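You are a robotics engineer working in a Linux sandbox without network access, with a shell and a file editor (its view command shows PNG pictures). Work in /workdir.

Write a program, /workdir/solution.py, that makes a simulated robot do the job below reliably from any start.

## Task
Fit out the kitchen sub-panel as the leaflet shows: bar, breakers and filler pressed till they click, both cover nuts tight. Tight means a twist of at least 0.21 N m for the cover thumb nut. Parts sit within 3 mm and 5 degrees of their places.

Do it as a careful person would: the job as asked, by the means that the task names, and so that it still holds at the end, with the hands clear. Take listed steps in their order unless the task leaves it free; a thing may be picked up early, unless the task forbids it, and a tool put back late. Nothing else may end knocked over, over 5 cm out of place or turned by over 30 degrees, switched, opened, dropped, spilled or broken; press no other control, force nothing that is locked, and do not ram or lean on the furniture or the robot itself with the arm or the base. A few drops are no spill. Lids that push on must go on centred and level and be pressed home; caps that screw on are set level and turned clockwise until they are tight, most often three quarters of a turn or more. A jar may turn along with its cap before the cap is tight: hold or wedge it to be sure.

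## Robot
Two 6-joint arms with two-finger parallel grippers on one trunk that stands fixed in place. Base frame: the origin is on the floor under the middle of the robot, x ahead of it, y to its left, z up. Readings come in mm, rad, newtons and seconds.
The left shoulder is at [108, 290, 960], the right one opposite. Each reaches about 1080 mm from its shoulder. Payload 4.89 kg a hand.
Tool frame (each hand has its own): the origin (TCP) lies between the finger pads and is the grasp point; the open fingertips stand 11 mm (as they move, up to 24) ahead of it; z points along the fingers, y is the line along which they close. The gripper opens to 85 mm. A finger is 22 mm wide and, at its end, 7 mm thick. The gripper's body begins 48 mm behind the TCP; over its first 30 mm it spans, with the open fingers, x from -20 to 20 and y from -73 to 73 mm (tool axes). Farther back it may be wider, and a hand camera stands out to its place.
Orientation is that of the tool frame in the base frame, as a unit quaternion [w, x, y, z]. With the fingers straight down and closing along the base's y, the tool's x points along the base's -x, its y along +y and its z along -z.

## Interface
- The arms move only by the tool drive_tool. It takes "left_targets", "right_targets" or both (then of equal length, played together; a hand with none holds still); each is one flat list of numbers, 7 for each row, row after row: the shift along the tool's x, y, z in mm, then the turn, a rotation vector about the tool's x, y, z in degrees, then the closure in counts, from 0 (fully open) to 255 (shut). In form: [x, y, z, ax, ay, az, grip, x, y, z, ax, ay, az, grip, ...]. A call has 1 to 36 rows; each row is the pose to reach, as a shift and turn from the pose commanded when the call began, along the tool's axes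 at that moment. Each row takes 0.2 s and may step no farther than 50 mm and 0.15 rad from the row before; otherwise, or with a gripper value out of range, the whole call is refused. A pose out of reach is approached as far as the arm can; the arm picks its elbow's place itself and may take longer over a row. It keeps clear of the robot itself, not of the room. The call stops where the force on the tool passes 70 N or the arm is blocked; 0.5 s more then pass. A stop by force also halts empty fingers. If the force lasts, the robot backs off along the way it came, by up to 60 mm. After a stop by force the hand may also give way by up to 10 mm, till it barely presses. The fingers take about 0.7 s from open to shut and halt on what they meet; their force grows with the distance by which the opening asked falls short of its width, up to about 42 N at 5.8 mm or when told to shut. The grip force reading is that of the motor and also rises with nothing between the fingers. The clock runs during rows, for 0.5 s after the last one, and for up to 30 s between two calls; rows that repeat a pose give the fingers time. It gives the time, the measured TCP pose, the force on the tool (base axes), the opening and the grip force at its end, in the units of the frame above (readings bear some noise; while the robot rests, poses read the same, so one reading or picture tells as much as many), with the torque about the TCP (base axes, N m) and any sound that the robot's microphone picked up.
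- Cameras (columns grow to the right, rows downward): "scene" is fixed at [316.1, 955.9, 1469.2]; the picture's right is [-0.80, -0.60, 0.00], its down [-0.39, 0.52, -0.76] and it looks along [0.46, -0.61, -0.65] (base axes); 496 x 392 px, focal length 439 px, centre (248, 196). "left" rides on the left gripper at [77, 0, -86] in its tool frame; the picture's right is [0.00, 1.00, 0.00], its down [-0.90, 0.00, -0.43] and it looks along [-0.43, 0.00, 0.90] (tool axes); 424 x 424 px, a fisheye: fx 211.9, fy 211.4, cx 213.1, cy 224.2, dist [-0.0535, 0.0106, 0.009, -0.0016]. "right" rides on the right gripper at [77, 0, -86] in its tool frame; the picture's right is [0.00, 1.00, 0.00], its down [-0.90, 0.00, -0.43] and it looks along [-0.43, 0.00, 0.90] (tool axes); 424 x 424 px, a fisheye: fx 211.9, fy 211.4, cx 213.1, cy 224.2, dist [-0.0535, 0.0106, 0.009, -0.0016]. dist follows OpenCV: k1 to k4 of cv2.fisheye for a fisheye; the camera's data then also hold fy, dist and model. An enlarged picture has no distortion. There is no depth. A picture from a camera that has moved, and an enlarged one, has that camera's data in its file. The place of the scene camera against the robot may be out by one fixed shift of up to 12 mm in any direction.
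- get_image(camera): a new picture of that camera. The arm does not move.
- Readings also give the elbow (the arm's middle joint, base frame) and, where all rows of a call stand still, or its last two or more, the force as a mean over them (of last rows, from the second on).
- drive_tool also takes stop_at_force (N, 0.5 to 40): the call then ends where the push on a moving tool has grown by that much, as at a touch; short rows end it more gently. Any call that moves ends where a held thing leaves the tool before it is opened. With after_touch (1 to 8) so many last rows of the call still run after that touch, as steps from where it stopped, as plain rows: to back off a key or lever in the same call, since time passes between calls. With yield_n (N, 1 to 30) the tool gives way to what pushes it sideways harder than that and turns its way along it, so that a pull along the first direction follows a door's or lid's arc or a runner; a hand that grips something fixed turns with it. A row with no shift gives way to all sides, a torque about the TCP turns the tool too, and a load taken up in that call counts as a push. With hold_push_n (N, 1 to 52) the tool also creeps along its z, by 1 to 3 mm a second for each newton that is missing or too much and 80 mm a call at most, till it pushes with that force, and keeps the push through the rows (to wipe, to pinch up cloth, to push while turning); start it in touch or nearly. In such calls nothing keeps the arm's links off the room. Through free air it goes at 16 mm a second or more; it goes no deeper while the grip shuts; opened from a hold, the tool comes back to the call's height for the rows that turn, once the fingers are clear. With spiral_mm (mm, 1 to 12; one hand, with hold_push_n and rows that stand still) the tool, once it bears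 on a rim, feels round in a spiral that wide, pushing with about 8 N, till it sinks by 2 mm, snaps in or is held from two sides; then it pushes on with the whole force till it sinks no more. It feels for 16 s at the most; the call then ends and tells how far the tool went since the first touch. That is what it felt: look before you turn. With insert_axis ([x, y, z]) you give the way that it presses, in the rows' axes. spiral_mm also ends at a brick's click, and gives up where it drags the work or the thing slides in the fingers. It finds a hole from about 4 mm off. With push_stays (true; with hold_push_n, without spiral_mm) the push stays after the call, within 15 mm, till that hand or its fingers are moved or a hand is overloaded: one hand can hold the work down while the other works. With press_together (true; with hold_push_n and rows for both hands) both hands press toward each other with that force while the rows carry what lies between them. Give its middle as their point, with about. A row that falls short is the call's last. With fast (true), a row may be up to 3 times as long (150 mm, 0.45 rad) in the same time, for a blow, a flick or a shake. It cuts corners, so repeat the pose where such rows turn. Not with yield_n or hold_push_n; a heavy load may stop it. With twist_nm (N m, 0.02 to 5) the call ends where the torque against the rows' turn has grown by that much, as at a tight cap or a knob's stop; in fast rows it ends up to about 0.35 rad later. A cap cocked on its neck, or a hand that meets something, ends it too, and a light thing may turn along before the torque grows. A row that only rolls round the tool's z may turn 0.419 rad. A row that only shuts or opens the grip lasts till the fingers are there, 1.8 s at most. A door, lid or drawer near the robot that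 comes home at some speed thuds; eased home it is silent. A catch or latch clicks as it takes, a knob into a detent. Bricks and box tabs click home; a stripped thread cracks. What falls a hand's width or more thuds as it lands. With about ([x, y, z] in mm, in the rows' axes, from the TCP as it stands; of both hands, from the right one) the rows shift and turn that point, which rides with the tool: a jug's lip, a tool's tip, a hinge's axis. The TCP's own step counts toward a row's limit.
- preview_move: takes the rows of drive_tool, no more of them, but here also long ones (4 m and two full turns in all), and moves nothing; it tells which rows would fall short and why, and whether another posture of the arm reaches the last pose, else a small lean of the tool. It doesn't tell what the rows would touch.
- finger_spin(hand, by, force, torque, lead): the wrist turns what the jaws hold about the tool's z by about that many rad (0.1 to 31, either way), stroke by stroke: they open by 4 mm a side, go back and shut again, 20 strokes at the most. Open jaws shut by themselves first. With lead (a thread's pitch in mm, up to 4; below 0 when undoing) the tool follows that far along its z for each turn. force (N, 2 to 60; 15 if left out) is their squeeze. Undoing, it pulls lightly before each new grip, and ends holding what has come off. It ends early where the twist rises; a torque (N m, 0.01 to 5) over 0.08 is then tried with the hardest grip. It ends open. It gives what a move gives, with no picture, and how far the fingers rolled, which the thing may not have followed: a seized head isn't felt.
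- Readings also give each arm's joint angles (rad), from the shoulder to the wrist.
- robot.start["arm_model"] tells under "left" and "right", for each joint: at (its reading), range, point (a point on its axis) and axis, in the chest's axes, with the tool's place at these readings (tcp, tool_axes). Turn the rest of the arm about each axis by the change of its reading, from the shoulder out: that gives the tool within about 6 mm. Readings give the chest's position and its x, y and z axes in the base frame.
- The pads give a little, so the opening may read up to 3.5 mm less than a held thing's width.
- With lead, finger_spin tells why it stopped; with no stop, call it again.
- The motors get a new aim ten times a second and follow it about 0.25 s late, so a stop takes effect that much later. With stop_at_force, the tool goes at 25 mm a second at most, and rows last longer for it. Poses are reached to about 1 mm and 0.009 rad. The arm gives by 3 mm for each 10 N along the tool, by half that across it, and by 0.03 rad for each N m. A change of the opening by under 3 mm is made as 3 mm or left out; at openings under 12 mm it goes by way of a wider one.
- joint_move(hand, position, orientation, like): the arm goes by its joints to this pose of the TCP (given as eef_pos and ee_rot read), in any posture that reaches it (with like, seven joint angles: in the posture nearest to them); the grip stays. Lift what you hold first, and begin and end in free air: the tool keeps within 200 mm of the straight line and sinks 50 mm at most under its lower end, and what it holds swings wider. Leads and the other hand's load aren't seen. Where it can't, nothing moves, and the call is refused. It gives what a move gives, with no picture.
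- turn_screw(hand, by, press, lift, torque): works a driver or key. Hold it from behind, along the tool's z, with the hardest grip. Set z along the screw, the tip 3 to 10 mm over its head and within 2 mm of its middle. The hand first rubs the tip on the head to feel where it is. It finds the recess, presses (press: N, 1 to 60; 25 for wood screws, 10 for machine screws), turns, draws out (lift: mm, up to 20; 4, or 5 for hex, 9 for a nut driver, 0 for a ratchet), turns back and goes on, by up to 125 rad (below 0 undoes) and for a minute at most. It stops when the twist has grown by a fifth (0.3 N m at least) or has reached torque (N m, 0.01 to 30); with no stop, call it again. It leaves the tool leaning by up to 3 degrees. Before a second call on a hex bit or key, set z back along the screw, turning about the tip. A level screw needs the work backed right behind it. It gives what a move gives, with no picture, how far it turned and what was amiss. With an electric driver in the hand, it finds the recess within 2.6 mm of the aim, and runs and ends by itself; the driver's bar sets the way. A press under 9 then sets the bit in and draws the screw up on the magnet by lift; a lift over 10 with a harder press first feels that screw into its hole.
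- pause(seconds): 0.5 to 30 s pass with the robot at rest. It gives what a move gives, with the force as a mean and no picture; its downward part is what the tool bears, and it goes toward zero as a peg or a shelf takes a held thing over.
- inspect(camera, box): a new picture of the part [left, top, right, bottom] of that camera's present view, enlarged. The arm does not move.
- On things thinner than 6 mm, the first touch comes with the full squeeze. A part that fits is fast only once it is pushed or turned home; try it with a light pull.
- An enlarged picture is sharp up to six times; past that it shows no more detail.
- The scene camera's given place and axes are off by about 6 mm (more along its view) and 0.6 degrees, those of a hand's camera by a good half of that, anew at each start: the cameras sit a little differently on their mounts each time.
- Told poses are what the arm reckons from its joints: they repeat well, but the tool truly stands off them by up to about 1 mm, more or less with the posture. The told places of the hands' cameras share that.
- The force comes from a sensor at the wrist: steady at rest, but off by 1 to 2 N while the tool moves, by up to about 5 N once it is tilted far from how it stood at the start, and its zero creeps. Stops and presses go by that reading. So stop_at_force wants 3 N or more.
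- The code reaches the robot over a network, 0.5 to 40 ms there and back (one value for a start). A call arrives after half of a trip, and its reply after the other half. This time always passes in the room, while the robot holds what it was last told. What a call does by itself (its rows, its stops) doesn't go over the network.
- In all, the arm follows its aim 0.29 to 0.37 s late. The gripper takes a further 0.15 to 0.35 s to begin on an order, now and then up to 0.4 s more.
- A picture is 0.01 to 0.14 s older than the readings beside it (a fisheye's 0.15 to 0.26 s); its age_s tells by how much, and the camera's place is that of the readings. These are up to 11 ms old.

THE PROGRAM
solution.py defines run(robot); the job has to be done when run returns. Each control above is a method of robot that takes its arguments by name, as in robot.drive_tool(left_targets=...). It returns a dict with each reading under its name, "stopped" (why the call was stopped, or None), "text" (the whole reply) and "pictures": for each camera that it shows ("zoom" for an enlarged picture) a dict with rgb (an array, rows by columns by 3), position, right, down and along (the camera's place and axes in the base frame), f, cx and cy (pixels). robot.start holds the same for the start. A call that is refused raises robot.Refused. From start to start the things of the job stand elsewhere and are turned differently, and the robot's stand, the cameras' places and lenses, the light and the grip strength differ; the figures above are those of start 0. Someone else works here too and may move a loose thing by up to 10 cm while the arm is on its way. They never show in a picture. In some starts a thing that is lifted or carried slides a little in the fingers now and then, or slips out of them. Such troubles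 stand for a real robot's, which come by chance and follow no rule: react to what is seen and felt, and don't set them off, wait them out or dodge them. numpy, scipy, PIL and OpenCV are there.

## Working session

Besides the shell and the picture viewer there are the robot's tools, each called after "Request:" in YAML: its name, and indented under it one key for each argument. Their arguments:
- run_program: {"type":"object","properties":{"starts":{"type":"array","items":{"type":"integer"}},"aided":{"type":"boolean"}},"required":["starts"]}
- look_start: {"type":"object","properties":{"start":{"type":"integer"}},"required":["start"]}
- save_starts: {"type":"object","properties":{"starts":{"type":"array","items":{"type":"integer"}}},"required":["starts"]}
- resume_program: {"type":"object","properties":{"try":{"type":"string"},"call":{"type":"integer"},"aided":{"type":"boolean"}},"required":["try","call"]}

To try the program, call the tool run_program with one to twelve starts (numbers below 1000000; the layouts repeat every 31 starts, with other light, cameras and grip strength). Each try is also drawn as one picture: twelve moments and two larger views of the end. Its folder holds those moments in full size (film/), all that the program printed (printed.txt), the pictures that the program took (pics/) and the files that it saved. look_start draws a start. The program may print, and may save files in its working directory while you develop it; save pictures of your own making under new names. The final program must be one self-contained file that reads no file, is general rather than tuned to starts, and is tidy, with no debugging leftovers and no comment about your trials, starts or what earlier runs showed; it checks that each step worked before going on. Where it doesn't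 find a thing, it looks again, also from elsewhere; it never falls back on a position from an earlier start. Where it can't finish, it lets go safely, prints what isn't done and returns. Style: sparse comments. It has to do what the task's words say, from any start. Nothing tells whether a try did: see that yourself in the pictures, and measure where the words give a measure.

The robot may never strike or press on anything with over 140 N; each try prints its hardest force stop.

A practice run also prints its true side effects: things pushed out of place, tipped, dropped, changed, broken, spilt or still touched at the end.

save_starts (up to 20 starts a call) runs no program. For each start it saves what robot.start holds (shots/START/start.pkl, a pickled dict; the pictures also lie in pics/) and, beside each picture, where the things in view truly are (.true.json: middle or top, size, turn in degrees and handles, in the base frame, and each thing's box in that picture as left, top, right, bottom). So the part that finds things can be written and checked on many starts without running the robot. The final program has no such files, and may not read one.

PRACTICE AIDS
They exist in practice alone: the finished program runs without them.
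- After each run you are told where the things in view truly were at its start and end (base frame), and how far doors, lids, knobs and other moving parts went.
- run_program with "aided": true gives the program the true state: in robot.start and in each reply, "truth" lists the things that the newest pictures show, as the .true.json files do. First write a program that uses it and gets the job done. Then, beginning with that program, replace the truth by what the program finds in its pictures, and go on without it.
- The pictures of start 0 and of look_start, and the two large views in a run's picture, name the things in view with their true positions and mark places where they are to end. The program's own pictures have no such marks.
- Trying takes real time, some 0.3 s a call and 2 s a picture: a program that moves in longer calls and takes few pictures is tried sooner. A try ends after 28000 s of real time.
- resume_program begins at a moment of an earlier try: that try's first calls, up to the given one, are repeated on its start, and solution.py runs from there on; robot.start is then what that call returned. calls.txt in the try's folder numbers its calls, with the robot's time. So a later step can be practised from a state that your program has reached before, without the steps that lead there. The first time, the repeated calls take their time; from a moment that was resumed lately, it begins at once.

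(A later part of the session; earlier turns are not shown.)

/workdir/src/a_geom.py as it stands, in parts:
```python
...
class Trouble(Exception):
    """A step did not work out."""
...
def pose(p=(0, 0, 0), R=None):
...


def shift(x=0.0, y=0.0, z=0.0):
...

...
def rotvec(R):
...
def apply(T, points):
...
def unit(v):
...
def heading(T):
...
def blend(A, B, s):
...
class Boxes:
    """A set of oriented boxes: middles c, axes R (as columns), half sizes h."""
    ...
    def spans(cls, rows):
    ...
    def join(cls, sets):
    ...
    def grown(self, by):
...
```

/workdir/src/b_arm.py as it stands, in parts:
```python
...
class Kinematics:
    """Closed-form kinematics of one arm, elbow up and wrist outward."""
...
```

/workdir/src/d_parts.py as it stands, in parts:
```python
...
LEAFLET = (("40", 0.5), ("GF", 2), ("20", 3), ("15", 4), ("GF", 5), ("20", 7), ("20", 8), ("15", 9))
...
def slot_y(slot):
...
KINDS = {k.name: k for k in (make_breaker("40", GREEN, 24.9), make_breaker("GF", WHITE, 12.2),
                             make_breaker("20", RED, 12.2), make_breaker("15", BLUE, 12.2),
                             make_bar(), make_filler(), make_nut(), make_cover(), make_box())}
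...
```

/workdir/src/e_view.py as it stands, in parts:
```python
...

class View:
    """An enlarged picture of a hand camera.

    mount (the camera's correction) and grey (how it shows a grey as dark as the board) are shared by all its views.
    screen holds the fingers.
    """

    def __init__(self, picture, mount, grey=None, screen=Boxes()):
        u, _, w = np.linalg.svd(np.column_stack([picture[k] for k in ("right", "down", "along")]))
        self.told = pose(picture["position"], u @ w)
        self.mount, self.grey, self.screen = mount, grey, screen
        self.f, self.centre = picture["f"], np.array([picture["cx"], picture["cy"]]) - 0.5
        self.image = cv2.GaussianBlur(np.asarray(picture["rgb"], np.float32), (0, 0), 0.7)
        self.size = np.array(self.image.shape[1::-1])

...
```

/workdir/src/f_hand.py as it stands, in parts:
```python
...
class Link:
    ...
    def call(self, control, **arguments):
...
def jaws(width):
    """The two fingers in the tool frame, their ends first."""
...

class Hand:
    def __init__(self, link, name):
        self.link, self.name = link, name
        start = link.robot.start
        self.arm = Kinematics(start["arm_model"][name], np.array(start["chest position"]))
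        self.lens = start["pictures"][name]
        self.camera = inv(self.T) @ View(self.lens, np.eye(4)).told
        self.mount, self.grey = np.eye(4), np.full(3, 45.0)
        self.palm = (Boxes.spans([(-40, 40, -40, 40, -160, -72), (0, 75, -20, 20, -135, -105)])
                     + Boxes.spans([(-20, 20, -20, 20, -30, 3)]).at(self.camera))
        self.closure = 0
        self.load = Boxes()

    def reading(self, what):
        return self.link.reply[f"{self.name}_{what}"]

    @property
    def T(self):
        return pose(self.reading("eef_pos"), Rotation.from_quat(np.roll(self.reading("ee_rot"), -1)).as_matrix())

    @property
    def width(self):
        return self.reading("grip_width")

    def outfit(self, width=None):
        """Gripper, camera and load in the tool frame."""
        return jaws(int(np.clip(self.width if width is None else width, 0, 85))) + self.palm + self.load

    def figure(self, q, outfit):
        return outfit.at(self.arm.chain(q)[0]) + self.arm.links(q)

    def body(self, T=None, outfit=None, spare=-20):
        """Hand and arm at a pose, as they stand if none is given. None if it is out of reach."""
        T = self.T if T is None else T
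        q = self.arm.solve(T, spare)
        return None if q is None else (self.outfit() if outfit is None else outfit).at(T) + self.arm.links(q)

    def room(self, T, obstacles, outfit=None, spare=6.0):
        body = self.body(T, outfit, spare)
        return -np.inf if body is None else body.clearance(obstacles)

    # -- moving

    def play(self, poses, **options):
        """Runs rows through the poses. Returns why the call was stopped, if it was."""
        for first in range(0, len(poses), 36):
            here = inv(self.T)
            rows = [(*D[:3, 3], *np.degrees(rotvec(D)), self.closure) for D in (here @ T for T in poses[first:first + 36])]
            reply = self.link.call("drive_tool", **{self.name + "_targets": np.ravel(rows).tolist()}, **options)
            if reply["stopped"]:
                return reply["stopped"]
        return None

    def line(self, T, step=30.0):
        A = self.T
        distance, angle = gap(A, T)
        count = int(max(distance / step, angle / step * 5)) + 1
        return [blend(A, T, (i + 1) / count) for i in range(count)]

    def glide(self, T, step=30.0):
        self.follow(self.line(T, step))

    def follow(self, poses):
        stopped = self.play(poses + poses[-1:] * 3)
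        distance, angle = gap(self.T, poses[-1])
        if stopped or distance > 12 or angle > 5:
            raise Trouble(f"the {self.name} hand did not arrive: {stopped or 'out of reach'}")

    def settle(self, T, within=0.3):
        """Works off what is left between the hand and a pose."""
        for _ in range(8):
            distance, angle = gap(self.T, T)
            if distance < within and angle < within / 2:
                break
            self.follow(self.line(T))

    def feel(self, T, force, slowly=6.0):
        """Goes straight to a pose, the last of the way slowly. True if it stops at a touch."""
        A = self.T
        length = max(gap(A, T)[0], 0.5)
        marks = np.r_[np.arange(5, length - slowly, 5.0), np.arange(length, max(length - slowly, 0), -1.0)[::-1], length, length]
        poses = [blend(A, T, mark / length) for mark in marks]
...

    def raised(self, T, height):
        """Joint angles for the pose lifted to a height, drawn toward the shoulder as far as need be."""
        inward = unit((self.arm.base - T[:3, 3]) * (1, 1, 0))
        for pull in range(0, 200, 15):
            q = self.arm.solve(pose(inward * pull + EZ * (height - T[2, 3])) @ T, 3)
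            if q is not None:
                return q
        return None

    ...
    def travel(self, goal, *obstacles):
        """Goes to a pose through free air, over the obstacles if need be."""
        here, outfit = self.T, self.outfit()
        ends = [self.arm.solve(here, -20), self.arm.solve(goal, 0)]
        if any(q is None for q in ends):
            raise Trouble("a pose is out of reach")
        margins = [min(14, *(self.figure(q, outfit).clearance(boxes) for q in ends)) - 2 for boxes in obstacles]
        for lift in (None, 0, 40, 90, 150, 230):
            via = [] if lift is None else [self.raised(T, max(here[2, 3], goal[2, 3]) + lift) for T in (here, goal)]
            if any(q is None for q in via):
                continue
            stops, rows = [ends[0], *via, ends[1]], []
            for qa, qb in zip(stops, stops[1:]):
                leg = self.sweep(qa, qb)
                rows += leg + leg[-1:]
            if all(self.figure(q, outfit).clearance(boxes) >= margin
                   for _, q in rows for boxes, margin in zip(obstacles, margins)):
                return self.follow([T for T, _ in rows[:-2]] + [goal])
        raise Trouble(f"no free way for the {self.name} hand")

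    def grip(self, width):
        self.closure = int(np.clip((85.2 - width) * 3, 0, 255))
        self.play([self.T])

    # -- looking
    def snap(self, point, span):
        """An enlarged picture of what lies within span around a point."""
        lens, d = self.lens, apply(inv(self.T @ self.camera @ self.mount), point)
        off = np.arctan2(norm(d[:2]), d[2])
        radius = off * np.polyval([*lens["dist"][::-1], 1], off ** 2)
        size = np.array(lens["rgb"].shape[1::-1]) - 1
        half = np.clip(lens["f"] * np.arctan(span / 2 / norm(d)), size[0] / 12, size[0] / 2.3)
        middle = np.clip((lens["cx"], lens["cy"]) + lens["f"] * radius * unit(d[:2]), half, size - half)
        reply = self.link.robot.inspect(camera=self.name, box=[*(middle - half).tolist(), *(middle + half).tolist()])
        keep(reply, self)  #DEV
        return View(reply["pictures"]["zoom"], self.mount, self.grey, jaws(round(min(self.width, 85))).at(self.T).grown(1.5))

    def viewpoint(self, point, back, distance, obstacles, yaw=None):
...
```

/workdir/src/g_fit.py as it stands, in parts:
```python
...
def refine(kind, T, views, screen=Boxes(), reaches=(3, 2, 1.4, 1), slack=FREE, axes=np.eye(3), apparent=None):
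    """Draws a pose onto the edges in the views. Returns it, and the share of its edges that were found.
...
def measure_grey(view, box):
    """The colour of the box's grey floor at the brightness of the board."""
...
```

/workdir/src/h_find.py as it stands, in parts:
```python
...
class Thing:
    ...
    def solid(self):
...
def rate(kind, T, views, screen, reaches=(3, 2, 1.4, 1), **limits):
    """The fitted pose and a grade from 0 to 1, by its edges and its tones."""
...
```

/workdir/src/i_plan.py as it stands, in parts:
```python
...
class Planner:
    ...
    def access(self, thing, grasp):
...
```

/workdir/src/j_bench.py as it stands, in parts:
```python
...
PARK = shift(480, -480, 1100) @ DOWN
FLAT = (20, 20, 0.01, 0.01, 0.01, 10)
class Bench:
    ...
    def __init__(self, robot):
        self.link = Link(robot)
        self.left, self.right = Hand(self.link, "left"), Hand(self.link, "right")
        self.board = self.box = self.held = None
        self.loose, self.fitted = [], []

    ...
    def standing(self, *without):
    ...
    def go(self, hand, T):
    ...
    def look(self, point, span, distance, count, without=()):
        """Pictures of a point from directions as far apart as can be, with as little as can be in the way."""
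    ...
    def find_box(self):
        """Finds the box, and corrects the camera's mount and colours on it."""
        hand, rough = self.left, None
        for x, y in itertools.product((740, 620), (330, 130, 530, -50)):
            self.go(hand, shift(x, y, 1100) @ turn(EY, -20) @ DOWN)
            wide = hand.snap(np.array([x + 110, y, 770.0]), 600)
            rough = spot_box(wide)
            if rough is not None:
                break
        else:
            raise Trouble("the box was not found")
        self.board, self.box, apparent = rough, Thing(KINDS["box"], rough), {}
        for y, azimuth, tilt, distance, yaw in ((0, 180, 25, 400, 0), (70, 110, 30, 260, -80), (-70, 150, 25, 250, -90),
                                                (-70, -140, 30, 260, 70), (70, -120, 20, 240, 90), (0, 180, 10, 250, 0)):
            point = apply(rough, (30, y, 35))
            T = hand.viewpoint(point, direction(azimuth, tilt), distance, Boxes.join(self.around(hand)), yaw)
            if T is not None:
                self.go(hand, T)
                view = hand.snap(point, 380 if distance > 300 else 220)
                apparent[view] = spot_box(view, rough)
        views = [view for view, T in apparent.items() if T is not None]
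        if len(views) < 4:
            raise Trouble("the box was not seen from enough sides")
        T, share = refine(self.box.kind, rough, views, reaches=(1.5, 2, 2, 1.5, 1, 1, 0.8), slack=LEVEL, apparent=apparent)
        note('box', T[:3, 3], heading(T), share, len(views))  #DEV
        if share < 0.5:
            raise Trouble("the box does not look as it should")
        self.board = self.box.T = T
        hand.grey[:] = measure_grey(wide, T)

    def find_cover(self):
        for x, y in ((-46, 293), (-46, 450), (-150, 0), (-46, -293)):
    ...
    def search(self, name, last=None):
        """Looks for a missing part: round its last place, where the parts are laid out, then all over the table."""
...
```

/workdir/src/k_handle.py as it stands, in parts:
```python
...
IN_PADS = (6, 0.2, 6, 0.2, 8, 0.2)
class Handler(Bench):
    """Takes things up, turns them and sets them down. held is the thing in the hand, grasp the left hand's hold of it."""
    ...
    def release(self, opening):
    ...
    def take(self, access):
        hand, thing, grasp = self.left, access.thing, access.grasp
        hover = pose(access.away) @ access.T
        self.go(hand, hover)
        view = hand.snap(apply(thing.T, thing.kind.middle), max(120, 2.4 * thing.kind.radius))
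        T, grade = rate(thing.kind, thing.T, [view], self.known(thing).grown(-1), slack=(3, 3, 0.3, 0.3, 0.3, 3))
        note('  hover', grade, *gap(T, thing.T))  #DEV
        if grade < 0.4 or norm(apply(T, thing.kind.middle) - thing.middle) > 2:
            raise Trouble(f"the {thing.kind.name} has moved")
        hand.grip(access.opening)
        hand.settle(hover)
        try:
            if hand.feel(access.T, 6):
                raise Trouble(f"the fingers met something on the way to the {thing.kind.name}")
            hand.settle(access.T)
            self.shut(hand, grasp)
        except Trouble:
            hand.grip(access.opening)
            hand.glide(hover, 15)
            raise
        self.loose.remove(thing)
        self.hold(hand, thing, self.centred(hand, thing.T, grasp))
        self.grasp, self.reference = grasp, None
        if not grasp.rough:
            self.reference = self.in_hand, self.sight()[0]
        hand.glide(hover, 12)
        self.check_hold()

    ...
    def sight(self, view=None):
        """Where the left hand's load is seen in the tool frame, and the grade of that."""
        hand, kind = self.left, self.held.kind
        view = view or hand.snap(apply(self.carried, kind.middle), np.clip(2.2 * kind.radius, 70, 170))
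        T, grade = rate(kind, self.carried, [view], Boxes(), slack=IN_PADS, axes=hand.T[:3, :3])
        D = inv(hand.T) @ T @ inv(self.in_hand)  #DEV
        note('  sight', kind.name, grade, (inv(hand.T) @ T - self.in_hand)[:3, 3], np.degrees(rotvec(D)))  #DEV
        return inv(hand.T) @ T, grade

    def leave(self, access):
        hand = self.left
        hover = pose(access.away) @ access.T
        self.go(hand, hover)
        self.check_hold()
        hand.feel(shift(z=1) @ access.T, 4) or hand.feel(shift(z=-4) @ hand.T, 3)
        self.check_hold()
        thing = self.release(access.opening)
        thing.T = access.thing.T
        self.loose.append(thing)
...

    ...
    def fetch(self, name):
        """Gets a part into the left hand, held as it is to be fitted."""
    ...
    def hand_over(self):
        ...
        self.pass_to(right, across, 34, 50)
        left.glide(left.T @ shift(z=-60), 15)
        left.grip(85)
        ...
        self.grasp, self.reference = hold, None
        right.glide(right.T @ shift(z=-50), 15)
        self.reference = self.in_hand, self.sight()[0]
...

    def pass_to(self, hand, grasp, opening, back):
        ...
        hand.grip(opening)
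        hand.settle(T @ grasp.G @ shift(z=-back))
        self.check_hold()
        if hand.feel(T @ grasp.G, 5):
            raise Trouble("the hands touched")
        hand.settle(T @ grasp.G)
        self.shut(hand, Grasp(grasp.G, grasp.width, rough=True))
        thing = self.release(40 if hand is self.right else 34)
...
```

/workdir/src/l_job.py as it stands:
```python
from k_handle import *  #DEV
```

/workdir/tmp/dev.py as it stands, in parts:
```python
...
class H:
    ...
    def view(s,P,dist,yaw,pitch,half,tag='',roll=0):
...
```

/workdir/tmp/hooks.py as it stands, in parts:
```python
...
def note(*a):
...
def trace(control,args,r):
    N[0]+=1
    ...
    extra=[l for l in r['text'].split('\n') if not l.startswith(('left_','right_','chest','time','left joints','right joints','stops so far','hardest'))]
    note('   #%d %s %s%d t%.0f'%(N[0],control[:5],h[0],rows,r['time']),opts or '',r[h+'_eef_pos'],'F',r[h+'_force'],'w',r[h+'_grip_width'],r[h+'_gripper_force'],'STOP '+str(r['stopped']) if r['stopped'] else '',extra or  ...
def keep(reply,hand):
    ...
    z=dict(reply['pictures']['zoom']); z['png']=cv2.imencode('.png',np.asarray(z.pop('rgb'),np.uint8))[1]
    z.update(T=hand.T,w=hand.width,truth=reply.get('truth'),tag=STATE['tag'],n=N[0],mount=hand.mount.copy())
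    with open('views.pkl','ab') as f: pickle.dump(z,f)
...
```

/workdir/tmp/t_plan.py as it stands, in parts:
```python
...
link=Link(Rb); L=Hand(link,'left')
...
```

```bash
cd /workdir
python3 - <<'EOF'
p='src/f_hand.py'; s=open(p).read()
a=s.index('class Hand:'); b=s.index('    @property\n    def width')
s=s[:a]+'''class Hand:
    """An arm with its gripper and camera.

    bias takes its pose readings to where its camera places things; aim is the pose last commanded, as it would read.
    """

    def __init__(self, link, name):
        self.link, self.name = link, name
        start = link.robot.start
        self.arm = Kinematics(start["arm_model"][name], np.array(start["chest position"]))
        self.lens = start["pictures"][name]
        self.aim, self.bias, self.pairs = self.told, np.eye(4), []
        self.camera = inv(self.told) @ camera_pose(self.lens)
        self.mount, self.grey = np.eye(4), np.full(3, 45.0)
        self.palm = (Boxes.spans([(-40, 40, -40, 40, -160, -72), (0, 75, -20, 20, -135, -105)])
                     + Boxes.spans([(-20, 20, -20, 20, -30, 3)]).at(self.camera))
        self.closure = 0
        self.load = Boxes()

    def reading(self, what):
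        return self.link.reply[f"{self.name}_{what}"]

    @property
    def told(self):
        return pose(self.reading("eef_pos"), Rotation.from_quat(np.roll(self.reading("ee_rot"), -1)).as_matrix())

    @property
    def T(self):
        return self.bias @ self.told

    @property
    def aimed(self):
        return self.bias @ self.aim

'''+s[b:]
a=s.index('    def play(self'); b=s.index('    def raised(self')
s=s[:a]+'''    def play(self, poses, **options):
        """Runs rows through the poses. Returns why the call was stopped, if it was."""
        for first in range(0, len(poses), 36):
            here, before = inv(self.aimed), self.told
            steps = [here @ T for T in poses[first:first + 36]]
            rows = [(*D[:3, 3], *np.degrees(rotvec(D)), self.closure) for D in steps]
            stopped = self.link.call("drive_tool", **{self.name + "_targets": np.ravel(rows).tolist()}, **options)["stopped"]
            aim, told = self.aim @ steps[-1], self.told
            if stopped:
                way = unit((aim - self.aim)[:3, 3])
                aim[:3, 3] += way * (way @ (told - aim)[:3, 3])
            lost = np.any(np.array(gap(aim, told)) > (2.5, 1.5))
            self.aim = blend(aim, told, 1 if lost else 0.2 * (not stopped and gap(before, told)[0] > 1))
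            if stopped:
                return stopped
        return None

    def glide(self, T, step=30.0):
        distance, angle = gap(self.aimed, T)
        count = int(max(distance, 5 * angle) / step) + 1
        self.follow([blend(self.aimed, T, (i + 1) / count) for i in range(count)])

    def follow(self, poses):
        stopped = self.play(poses + poses[-1:] * 3)
        if not stopped and gap(self.T, poses[-1])[0] > 2:
            stopped = gap(self.T, poses[-1])[0] < 40 and self.play(poses[-1:] * 3)
        distance, angle = gap(self.T, poses[-1])
        if stopped or distance > 12 or angle > 5:
            raise Trouble(f"the {self.name} hand did not arrive: {stopped or 'out of reach'}")

    def feel(self, T, force, slowly=6.0):
        """Goes straight to a pose, the last of the way slowly. True if it stops at a touch."""
        A = self.aimed
        length = max(gap(A, T)[0], 0.5)
        marks = np.r_[np.arange(5, length - slowly, 5.0), np.arange(length, max(length - slowly, 0), -1.0)[::-1]]
        return bool(self.play([blend(A, T, mark / length) for mark in marks] + [T, T], stop_at_force=force))

'''+s[b:]
s=s.replace("here, outfit = self.T, self.outfit()","here, outfit = self.aimed, self.outfit()")
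s=s.replace("        self.play([self.T])\n","        self.play([self.aimed])\n")
s=s.replace('''        return View(reply["pictures"]["zoom"], self.mount, self.grey, jaws(round(min(self.width, 85))).at(self.T).grown(1.5))
''','''        picture = reply["pictures"]["zoom"]
        self.reconcile(camera_pose(picture))
        tool = camera_pose(picture) @ inv(self.camera)
        return View(picture, tool, self.mount, self.grey, jaws(round(min(self.width, 85))).at(tool).grown(1.5))

    def reconcile(self, camera):
        """Works out the bias, and the camera's place on the hand, from all the pairs of readings so far."""
        self.pairs.append((self.told, camera))
        A = np.vstack([np.hstack([T[:3, :3], np.eye(3)]) for T, _ in self.pairs] + [0.2 * np.eye(6)[3:]])
        x = np.linalg.lstsq(A, np.concatenate([(C - T)[:3, 3] for T, C in self.pairs] + [np.zeros(3)]), rcond=None)[0]
        R = Rotation.from_matrix([T[:3, :3].T @ C[:3, :3] for T, C in self.pairs]).mean().as_matrix()
        self.camera, self.bias = pose(x[:3], R), pose(x[3:])
''')
open(p,'w').write(s)

p='src/e_view.py'; s=open(p).read()
s=s.replace('''class View:
    """An enlarged picture of a hand camera.
''','''def camera_pose(picture):
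    u, _, w = np.linalg.svd(np.column_stack([picture[k] for k in ("right", "down", "along")]))
    return pose(picture["position"], u @ w)


class View:
    """An enlarged picture of a hand camera, taken with the tool at a pose.
''')
s=s.replace('''    def __init__(self, picture, mount, grey=None, screen=Boxes()):
        u, _, w = np.linalg.svd(np.column_stack([picture[k] for k in ("right", "down", "along")]))
        self.told = pose(picture["position"], u @ w)
''','''    def __init__(self, picture, tool, mount, grey, screen):
        self.told, self.tool = camera_pose(picture), tool
''')
open(p,'w').write(s)

p='src/j_bench.py'; s=open(p).read()
s=s.replace('''        hand.grey[:] = measure_grey(wide, T)
''','''        hand.grey[:] = measure_grey(wide, T)
        self.right.bias = pose(self.right.bias_from(hand.camera)) if 0 else self.right.bias
''') if 0 else s
s=s.replace("self.board = self.box = self.held = None","self.board = self.box = self.held = self.last = None")
open(p,'w').write(s)

p='src/k_handle.py'; s=open(p).read()
s=s.replace("        hand.settle(hover)\n","").replace("            hand.settle(access.T)\n","")
s=s.replace("        hand.settle(T @ grasp.G @ shift(z=-back))\n","").replace("        hand.settle(T @ grasp.G)\n","")
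s=s.replace('''        T, grade = rate(kind, self.carried, [view], Boxes(), slack=IN_PADS, axes=hand.T[:3, :3])
        D = inv(hand.T) @ T @ inv(self.in_hand)  #DEV
        note('  sight', kind.name, grade, (inv(hand.T) @ T - self.in_hand)[:3, 3], np.degrees(rotvec(D)))  #DEV
        return inv(hand.T) @ T, grade
''','''        T, grade = rate(kind, view.tool @ self.in_hand, [view], Boxes(), slack=IN_PADS, axes=view.tool[:3, :3])
        D = inv(view.tool) @ T @ inv(self.in_hand)  #DEV
        note('  sight', kind.name, grade, (inv(view.tool) @ T - self.in_hand)[:3, 3], np.degrees(rotvec(D)))  #DEV
        return inv(view.tool) @ T, grade
''')
s=s.replace("hand.feel(shift(z=-4) @ hand.T, 3)","hand.feel(shift(z=-4) @ access.T, 3)")
s=s.replace("left.glide(left.T @","left.glide(left.aimed @").replace("right.glide(right.T @","right.glide(right.aimed @")
open(p,'w').write(s)

p='tmp/hooks.py'; s=open(p).read()
s=s.replace("'STOP '+str(r['stopped']) if r['stopped'] else '',extra or '')","'STOP '+str(r['stopped']).replace('the force on the tool changed by as much as was asked; the commanded pose now lies on the row\\'s line, as far along as the tool','force') if r['stopped'] else '',[e for e in extra if not e.startswith('stopped in row')] or '')")
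s=s.replace("z.update(T=hand.T,","z.update(T=hand.T,camera=hand.camera,")
open(p,'w').write(s)
EOF
cat > solution.py <<'EOF'
import sys; sys.path.insert(0,'/workdir/src')
from l_job import *
import hooks, pickle
def run(robot):
    b=Handler(robot); L=b.left
    b.go(b.right,PARK); b.find_box(); b.find_cover(); b.search('bar')
    print('missing',b.missing,b.link.reply['time'])
    for name,seat,entry in [('bar',shift(58,0,15),12)]+[(n,shift(-32.7,slot_y(s),12),46) for n,s in LEAFLET[:4]]:
        b.fetch(name)
        S=b.box.T@seat
        b.go(L,shift(z=78)@S@inv(b.in_hand)); b.sight()
        v=L.snap(apply(b.box.T,(30,seat[1,3],25)),220)
        T,s=refine(KINDS['box'],b.box.T,[v],(b.held.kind.solid.at(b.carried)+Boxes.join(t.solid for t in b.fitted)).grown(1),slack=FLAT); note('box again',(T-b.box.T)[:3,3],heading(T)-heading(b.box.T),s)
        b.box.T=T; S=T@seat
        L.glide(shift(z=entry+4)@S@inv(b.in_hand),15)
        t=L.feel(shift(z=-2)@S@inv(b.in_hand),5,20); note('touch',t,(inv(b.box.T)@b.carried)[:3,3])
        for f in (12,25,40):
            t=L.feel(shift(z=-30)@S@inv(b.in_hand),f,45); note('press',f,t,(inv(b.box.T)@b.carried)[:3,3])
        th=b.release(b.grasp.width+12); b.fitted.append(th); L.glide(shift(z=70)@L.aimed); L.grip(85)
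        vs=b.look(th.middle,170,220,2,[th])
        T,g=rate(th.kind,th.T,vs,b.standing(th).grown(-1)); note('seated',g,(inv(b.box.T)@T)[:3,3],np.degrees(rotvec(inv(b.box.T)@T)))
EOF
```

```text
(no output)
```

Request:
run_program:
  starts: [0,1]

```text
start 0: the program crashed; ended at 188 s after 71 calls; force stops 0; side effects: sp neutral is still touched; picture: runs/018_start0/film.png
truly, at the start (base frame, mm): sub-panel box middle [857.0, 359.0, 791.0], turned -90.0 degrees; sub-panel cover middle [812.0, 653.0, 780.0], turned 0.0 degrees; forty amp breaker middle [804.0, 5.0, 788.0], turned -90.0 degrees; ground fault breaker middle [713.0, 171.0, 766.0], turned 26.0 degrees; twenty amp breaker middle [661.0, 272.0, 788.0], turned 0.0 degrees; fifteen amp breaker middle [805.0, 80.0, 788.0], turned -90.0 degrees; ground fault breaker middle [805.0, 160.0, 788.0], turned -90.0 degrees; twenty amp breaker middle [629.0, 178.0, 766.0], turned 180.0 degrees; twenty amp breaker middle [699.0, -17.0, 788.0], turned -90.0 degrees; fifteen amp breaker middle [713.0, 44.0, 766.0], turned 46.0 degrees; neutral bar middle [684.0, 448.0, 760.0], turned -5.0 degrees; cover thumb nut middle [1009.0, 110.0, 762.0], turned 177.0 degrees; filler plate middle [693.0, 521.0, 769.0], turned -90.0 degrees; cover thumb nut middle [909.0, 4.0, 762.0], turned -90.0 degrees; folded orange t-shirt middle [804.0, -231.0, 774.0], turned -89.0 degrees; folded orange t-shirt middle [813.0, -229.0, 754.0], turned -91.0 degrees
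truly, at the end (base frame, mm): sub-panel box middle [857.0, 359.0, 791.0], turned -90.0 degrees; sub-panel cover middle [812.0, 653.0, 780.0], turned 0.0 degrees; forty amp breaker middle [804.0, 5.0, 788.0], turned -90.0 degrees; ground fault breaker middle [713.0, 171.0, 766.0], turned 26.0 degrees; twenty amp breaker middle [661.0, 272.0, 788.0], turned 0.0 degrees; fifteen amp breaker middle [805.0, 80.0, 788.0], turned -90.0 degrees; ground fault breaker middle [805.0, 160.0, 788.0], turned -90.0 degrees; twenty amp breaker middle [629.0, 178.0, 766.0], turned 180.0 degrees; twenty amp breaker middle [699.0, -17.0, 788.0], turned -90.0 degrees; fifteen amp breaker middle [713.0, 44.0, 766.0], turned 45.0 degrees; neutral bar middle [683.0, 449.0, 833.0], turned -5.0 degrees; filler plate middle [693.0, 521.0, 769.0], turned -90.0 degrees; cover thumb nut middle [909.0, 4.0, 762.0], turned -90.0 degrees; panel layout board middle [899.0, 359.0, 755.0], turned -90.0 degrees; sub-panel leaflet middle [1063.0, 358.0, 887.0], turned -90.0 degrees
missing [] 127.0
Traceback (most recent call last):
  File "solution.py", line 9, in run
    b.fetch(name)
    ~~~~~~~^^^^^^
  File "/workdir/src/k_handle.py", line 137, in fetch
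    self.take(take)
    ~~~~~~~~~^^^^^^
  File "/workdir/src/k_handle.py", line 60, in take
    hand.glide(hover, 12)
    ~~~~~~~~~~^^^^^^^^^^^
  File "/workdir/src/f_hand.py", line 107, in glide
    self.follow([blend(self.aimed, T, (i + 1) / count) for i in range(count)])
    ~~~~~~~~~~~^^^^^^^^^^^^^^^^^^^^^^^^^^^^^^^^^^^^^^^^^^^^^^^^^^^^^^^^^^^^^^^
  File "/workdir/src/f_hand.py", line 115, in follow
    raise Trouble(f"the {self.name} hand did not arrive: {stopped or 'out of reach'}")
a_geom.Trouble: the left hand did not arrive: out of reach

start 1: the program crashed; ended at 177 s after 71 calls; force stops 0; side effects: sp neutral is still touched; picture: runs/018_start1/film.png
truly, at the start (base frame, mm): sub-panel box middle [844.0, 349.0, 791.0], turned -90.0 degrees; sub-panel cover middle [800.0, 643.0, 780.0], turned 0.0 degrees; forty amp breaker middle [791.0, -5.0, 788.0], turned -90.0 degrees; ground fault breaker middle [640.0, 200.0, 766.0], turned 173.0 degrees; twenty amp breaker middle [687.0, 30.0, 788.0], turned -90.0 degrees; fifteen amp breaker middle [792.0, 70.0, 788.0], turned -90.0 degrees; ground fault breaker middle [793.0, 150.0, 788.0], turned -90.0 degrees; twenty amp breaker middle [670.0, 84.0, 766.0], turned 84.0 degrees; twenty amp breaker middle [686.0, -27.0, 788.0], turned -90.0 degrees; fifteen amp breaker middle [898.0, 134.0, 788.0], turned -90.0 degrees; neutral bar middle [655.0, 367.0, 765.0], turned -59.0 degrees; cover thumb nut middle [690.0, 204.0, 762.0], turned 14.0 degrees; filler plate middle [658.0, 484.0, 766.0], turned -119.0 degrees; cover thumb nut middle [995.0, -8.0, 762.0], turned 62.0 degrees; folded orange t-shirt middle [804.0, -231.0, 774.0], turned -89.0 degrees; folded orange t-shirt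 middle [813.0, -228.0, 754.0], turned -91.0 degrees
truly, at the end (base frame, mm): sub-panel box middle [844.0, 349.0, 791.0], turned -90.0 degrees; sub-panel cover middle [800.0, 643.0, 780.0], turned 0.0 degrees; forty amp breaker middle [791.0, -5.0, 788.0], turned -90.0 degrees; ground fault breaker middle [640.0, 200.0, 766.0], turned 173.0 degrees; twenty amp breaker middle [687.0, 30.0, 788.0], turned -90.0 degrees; fifteen amp breaker middle [792.0, 70.0, 788.0], turned -90.0 degrees; ground fault breaker middle [793.0, 150.0, 788.0], turned -90.0 degrees; twenty amp breaker middle [670.0, 84.0, 766.0], turned 83.0 degrees; twenty amp breaker middle [686.0, -27.0, 788.0], turned -90.0 degrees; fifteen amp breaker middle [898.0, 134.0, 788.0], turned -90.0 degrees; neutral bar middle [653.0, 367.0, 839.0], turned -58.0 degrees; cover thumb nut middle [690.0, 204.0, 762.0], turned 14.0 degrees; filler plate middle [658.0, 484.0, 766.0], turned -118.0 degrees; cover thumb nut middle [995.0, -8.0, 762.0], turned 62.0 degrees; panel layout board middle [887.0, 349.0, 755.0], turned -90.0 degrees; sub-panel leaflet middle [1050.0, 347.0, 887.0], turned -90.0 degrees
missing [] 115.5
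Traceback (most recent call last):
  File "solution.py", line 9, in run
    b.fetch(name)
    ~~~~~~~^^^^^^
  File "/workdir/src/k_handle.py", line 137, in fetch
    self.take(take)
    ~~~~~~~~~^^^^^^
  File "/workdir/src/k_handle.py", line 60, in take
    hand.glide(hover, 12)
    ~~~~~~~~~~^^^^^^^^^^^
  File "/workdir/src/f_hand.py", line 107, in glide
    self.follow([blend(self.aimed, T, (i + 1) / count) for i in range(count)])
    ~~~~~~~~~~~^^^^^^^^^^^^^^^^^^^^^^^^^^^^^^^^^^^^^^^^^^^^^^^^^^^^^^^^^^^^^^^
  File "/workdir/src/f_hand.py", line 115, in follow
    raise Trouble(f"the {self.name} hand did not arrive: {stopped or 'out of reach'}")
a_geom.Trouble: the left hand did not arrive: out of reach
```

```bash
cd /workdir/runs/ && grep -v 'hunt\|found\|score' 018_start0/trace.txt | grep -v '^   #' | cut -c1-170;  grep -h 'heard' 018_start*/trace.txt | cut -c1-220; grep 'touch\|press\|seated\|sight\|MOVE' 018_start1/trace.txt
```

```text
box [858.11 359.71 752.52] -0.34 0.82 6
cover [-46.85 292.59  11.83] 89.61 0.83
  recheck bar 0.90 0.26 0.97 *
  recheck filler 0.84 0.52 0.32 
MOVE bar [-173.59   87.33    6.75] w 20.00 34 slope 0.95  
  hover 0.94 0.16 0.03
shut 20.00 20.00
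  sight bar 0.98 [-0.71  0.07  0.24] [0.01 0.73 0.02]
MOVE bar [-189.86   16.43   11.87] w 20.00 34 slope 10.17  
  sight bar 0.97 [-0.44 -0.07  0.41] [-0.02 -0.17 -0.03]
```

```bash
cd /workdir; ls; wc -l src/*.py solution.py; cat src/a_geom.py src/b_arm.py; tail -30 runs/018_start0/trace.txt
```

```text
pics
runs
shots
solution.py
src
start0
tmp
  175 src/a_geom.py
   69 src/b_arm.py
   64 src/c_shape.py
  144 src/d_parts.py
  135 src/e_view.py
  206 src/f_hand.py
  101 src/g_fit.py
  167 src/h_find.py
  164 src/i_plan.py
  173 src/j_bench.py
  225 src/k_handle.py
    1 src/l_job.py
   21 solution.py
 1645 total
"""Fits out the kitchen sub-panel: neutral bar, breakers, cover, filler plate, thumb nuts.

Lengths are in mm, angles in degrees unless named otherwise, poses are 4x4 matrices in the base frame.
"""
import collections
import functools
import itertools

import cv2
import numpy as np
from scipy.spatial.transform import Rotation

EX, EY, EZ = np.eye(3)
norm = np.linalg.norm


import sys; sys.path.insert(0, '/workdir/tmp'); from hooks import trace, keep, note  #DEV
class Trouble(Exception):
    """A step did not work out."""


# ---------------------------------------------------------------- poses

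def pose(p=(0, 0, 0), R=None):
    T = np.eye(4)
    T[:3, 3] = p
    if R is not None:
        T[:3, :3] = R
    return T


def shift(x=0.0, y=0.0, z=0.0):
    return pose((x, y, z))


def rotation(vector):
    return cv2.Rodrigues(np.asarray(vector, float))[0]


def rotvec(R):
    return Rotation.from_matrix(R[:3, :3]).as_rotvec()


def turn(axis, angle):
    return pose(R=rotation(np.asarray(axis, float) * np.radians(angle)))


def inv(T):
    R = T[:3, :3].T
    return pose(-R @ T[:3, 3], R)


def apply(T, points):
    return np.asarray(points, float) @ T[:3, :3].T + T[:3, 3]


def unit(v):
    return v / (norm(v, axis=-1, keepdims=True) + 1e-12)


def cross(a, b):
    return np.array([a[1] * b[2] - a[2] * b[1], a[2] * b[0] - a[0] * b[2], a[0] * b[1] - a[1] * b[0]])


def frame(p, z, x):
    z = unit(np.asarray(z, float))
    x = unit(x - z * (x @ z))
    return pose(p, np.column_stack([x, cross(z, x), z]))


def angle_between(a, b):
    return np.degrees(np.arccos(np.clip(a @ b / (norm(a) * norm(b)), -1, 1)))


def gap(A, B):
    """Distance and angle between two poses."""
    cos = (np.sum(A[:3, :3] * B[:3, :3]) - 1) / 2
    return norm(A[:3, 3] - B[:3, 3]), np.degrees(np.arccos(np.clip(cos, -1, 1)))


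def heading(T):
    return np.degrees(np.arctan2(T[1, 0], T[0, 0]))


def blend(A, B, s):
    R = A[:3, :3] @ rotation(s * rotvec(A[:3, :3].T @ B[:3, :3]))
    return pose(A[:3, 3] + s * (B[:3, 3] - A[:3, 3]), R)


DOWN = turn(EY, 180)


class Boxes:
    """A set of oriented boxes: middles c, axes R (as columns), half sizes h."""

    def __init__(self, c=(), R=(), h=()):
        self.c = np.reshape(np.asarray(c, float), (-1, 3))
        self.R = np.reshape(np.asarray(R, float), (-1, 3, 3))
        self.h = np.reshape(np.asarray(h, float), (-1, 3))

    @classmethod
    def spans(cls, rows):
        a = np.array([r[:6] for r in rows], float).reshape(-1, 3, 2)
        return cls(a.mean(2), np.tile(np.eye(3), (len(a), 1, 1)), np.abs(a[:, :, 1] - a[:, :, 0]) / 2)

    @classmethod
    def rod(cls, a, b, side, half):
        T = frame((a + b) / 2, b - a, side)
        return cls(T[:3, 3], T[:3, :3], (half[0], half[1], norm(b - a) / 2))

    @classmethod
    def join(cls, sets):
        sets = list(sets) or [cls()]
        return cls(*(np.concatenate([getattr(s, k) for s in sets]) for k in "cRh"))

    def __add__(self, other):
        return Boxes.join([self, other])

    def __len__(self):
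        return len(self.c)

    def __getitem__(self, i):
        return Boxes(self.c[i], self.R[i], self.h[i])

    def at(self, T):
        return Boxes(apply(T, self.c), T[:3, :3] @ self.R, self.h)

    def grown(self, by):
        return Boxes(self.c, self.R, np.maximum(self.h + by, 0.01))

    def corners(self):
        signs = np.array(list(itertools.product((-1, 1), repeat=3)))
        return (self.c[:, None] + (signs * self.h[:, None]) @ self.R.transpose(0, 2, 1)).reshape(-1, 3)

    def extents(self):
        return (np.abs(self.R) @ self.h[:, :, None])[:, :, 0]

    def clearance(self, other, far=15.0):
        """Least separation from the other boxes, at most far; below 0 where they overlap."""
        d = other.c[None] - self.c[:, None]
        i, j = np.nonzero((np.abs(d) - self.extents()[:, None] - other.extents()[None]).max(2) < far)
        if not len(i):
            return far
        A, B = self.R[i].transpose(0, 2, 1), other.R[j].transpose(0, 2, 1)
        edge = np.cross(A[:, :, None], B[:, None]).reshape(-1, 9, 3)
        axes = np.concatenate([A, B, edge], 1)
        size = norm(axes, axis=2)
        apart = (np.abs(axes @ d[i, j][:, :, None]) - np.abs(axes @ self.R[i]) @ self.h[i][:, :, None]
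                 - np.abs(axes @ other.R[j]) @ other.h[j][:, :, None])[:, :, 0]
        return min(far, np.where(size > 1e-3, apart / (size + 1e-12), -1e9).max(1).min())

    def cast(self, eye, rays):
        """For each ray from the eye: after how many of its lengths it meets a box (inf for never), and which."""
        if not len(self) or not len(rays):
            return np.full(len(rays), np.inf), np.zeros(len(rays), int)
        middle = unit(unit(rays).mean(0))
        spread = np.arccos(np.clip((unit(rays) @ middle).min(), -1, 1))
        reach = norm(self.c - eye, axis=1)
        cone = np.arcsin(np.minimum(norm(self.h, axis=1) / reach, 1))
        off = np.arccos(np.clip((self.c - eye) @ middle / reach, -1, 1))
        index = np.nonzero((off < spread + cone) | (cone > 1.57) | (off == off.min()))[0]
        near = self[index]
        o = (eye - near.c)[:, None] @ near.R
        d = rays @ near.R + 1e-9
        t0, t1 = (-near.h[:, None] - o) / d, (near.h[:, None] - o) / d
        lo, hi = np.minimum(t0, t1), np.maximum(t0, t1)
        enter = np.maximum(np.maximum(lo[..., 0], lo[..., 1]), lo[..., 2])
        leave = np.minimum(np.minimum(hi[..., 0], hi[..., 1]), hi[..., 2])
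        enter = np.where((enter < leave) & (leave > 0), enter, np.inf)
        return enter.min(0), index[enter.argmin(0)]

    def hide(self, eye, points):
        return self.cast(eye, points - eye)[0] < 1


from a_geom import *  #DEV
# ---------------------------------------------------------------- the arms

class Kinematics:
    """Closed-form kinematics of one arm, elbow up and wrist outward."""

    def __init__(self, model, chest):
        p = np.array(model["point"])
        normal, tool = np.array(model["axis"][1]), np.array(model["tool_axes"][2])
        self.side = np.sign(p[0, 1])
        self.base = p[0] + chest
        self.upper, self.fore = norm(cross(p[3] - p[1], normal)), norm(cross(p[4] - p[3], normal))
        self.offset = (p[5] - p[0]) @ normal
        self.wrist = abs((p[6] - p[5]) @ np.array(model["axis"][5]))
        self.hand = (np.array(model["tcp"]) - p[5]) @ tool
        self.range = np.array(model["range"])[[0, 1, 3, 4, 5, 6]]

    def solve(self, T, spare=6.0):
        """Joint angles (rad) for a tool pose, or None."""
        z = T[:3, 2]
        W = T[:3, 3] - self.hand * z - self.base
        r = np.hypot(W[0], W[1])
        if r < abs(self.offset) + 60:
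            return None
        phi = np.arctan2(W[1], W[0]) - np.arcsin(self.offset / r)
        u, n = np.array([np.cos(phi), np.sin(phi), 0]), np.array([-np.sin(phi), np.cos(phi), 0])
        if abs(z @ n) > 0.94:
            return None
        e = unit(cross(z, n))
        out, up = (W - self.wrist * e) @ u, W[2] - self.wrist * e[2]
        d = np.hypot(out, up)
        if not 250 < d < self.upper + self.fore - spare:
            return None
        elbow = np.arccos(min((d * d - self.upper ** 2 - self.fore ** 2) / (2 * self.upper * self.fore), 1))
        lift = np.arctan2(out, up) - np.arctan2(self.fore * np.sin(elbow), self.upper + self.fore * np.cos(elbow))
        pitch = lift + elbow - np.arctan2(-e[2], e @ u)
        roll = np.arctan2(-cross(e, T[:3, 0]) @ z, -e @ T[:3, 0])
        q = np.array([-self.side * phi, lift, elbow, pitch, np.pi / 2 + self.side * np.arcsin(z @ n), -self.side * roll])
        return q if np.all(q > self.range[:, 0] + 0.03) and np.all(q < self.range[:, 1] - 0.03) else None

    def chain(self, q):
        """Tool pose, the arm plane's normal and the places of the joints."""
        phi = -self.side * q[0]
        u, n = np.array([np.cos(phi), np.sin(phi), 0]), np.array([-np.sin(phi), np.cos(phi), 0])
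        elbow = self.base + self.upper * (u * np.sin(q[1]) + EZ * np.cos(q[1]))
        first = elbow + self.fore * (u * np.sin(q[1] + q[2]) + EZ * np.cos(q[1] + q[2]))
        a = q[1] + q[2] - q[3]
        e = u * np.cos(a) - EZ * np.sin(a)
        second = first + self.offset * n
        third = second + self.wrist * e
        lean = self.side * (q[4] - np.pi / 2)
        z = cross(n, e) * np.cos(lean) + n * np.sin(lean)
        x = -e * np.cos(q[5]) + self.side * cross(z, e) * np.sin(q[5])
        return frame(third + self.hand * z, z, x), n, e, (elbow, first, second, third)

    def links(self, q):
        T, n, e, (elbow, first, second, third) = self.chain(q)
        out = n * np.sign(self.offset)
        return Boxes.join([Boxes.rod(elbow, first, n, (48, 48)),
                           Boxes.rod(first - 62 * out, second, e, (42, 42)),
                           Boxes.rod(second - 62 * e, third, n, (42, 42)),
                           Boxes.rod(third - 62 * T[:3, 2], third + 100 * T[:3, 2], e, (42, 42))])


def fingertip(width):
    """How far the fingertips stand ahead of the TCP at an opening."""
    return np.sqrt(57.5 ** 2 - (width / 2 - 5.7) ** 2) - 33


  hunt nut [1009.  110.  768.] 0.76 0.60
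  hunt filler [689. 521. 768.] 0.71 0.29
found 40 [ -50.76 -355.28   34.5 ] 0.00
found 20 [-226.97 -183.06   12.76] 71.79
found 20 [-155.55 -377.39   34.5 ] 0.00
found 20 [-196.03  -88.98   34.5 ] 0.00
found 15 [-142.55 -316.57   12.88] 89.10
found 15 [ -50.74 -280.24   34.5 ] 0.00
found GF [-143.51 -189.49   12.68] 89.48
found GF [ -50.7  -200.15   34.5 ] 0.00
found bar [-173.8    87.34    6.42] 90.02
found nut [  54.52 -355.52    8.  ] 0.00
found nut [ 153.06 -248.68    8.  ] 0.00
found filler [-165.21  160.27   15.  ] 0.00
   #57 drive l1 t154  [923.0, 69.3, 999.2] F [-0.8, -0.7, 0.9] w 85.20 0.00  
   #58 drive l15 t159  [714.4, 392.4, 890.0] F [-0.5, 0.6, 1.1] w 85.20 0.10  
   #60 drive l17 t163  [741.7, 508.4, 878.2] F [-1.5, 0.6, -0.6] w 85.20 0.10  
   #62 drive l17 t167  [714.0, 503.7, 890.7] F [-0.6, -1.2, -0.3] w 85.20 0.10  
  recheck bar 0.90 0.26 0.97 *
  recheck filler 0.84 0.52 0.32 
MOVE bar [-173.59   87.33    6.75] w 20.00 34 slope 0.95  
   #64 drive l28 t174  [685.3, 448.9, 859.6] F [-1.0, 0.5, 0.6] w 85.20 0.10  
  hover 0.94 0.16 0.03
   #66 drive l1 t176  [685.3, 448.9, 859.6] F [-0.7, 0.5, 0.8] w 34.10 0.10  
   #67 drive l22 t181 {'stop_at_force': 6} [684.7, 448.2, 781.8] F [-1.2, 0.0, 0.4] w 34.10 0.10  
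   #68 drive l1 t182  [684.7, 448.2, 781.9] F [-1.8, -0.3, 0.8] w 20.00 41.60  
shut 20.00 20.00
  sight bar 0.98 [-0.71  0.07  0.24] [0.01 0.73 0.02]
   #70 drive l20 t187  [682.3, 449.2, 847.4] F [-0.8, 0.8, -1.3] w 20.00 42.10  
   #71 drive l3 t188  [683.0, 449.8, 854.4] F [-0.6, 1.0, -0.9] w 20.00 42.00  
```

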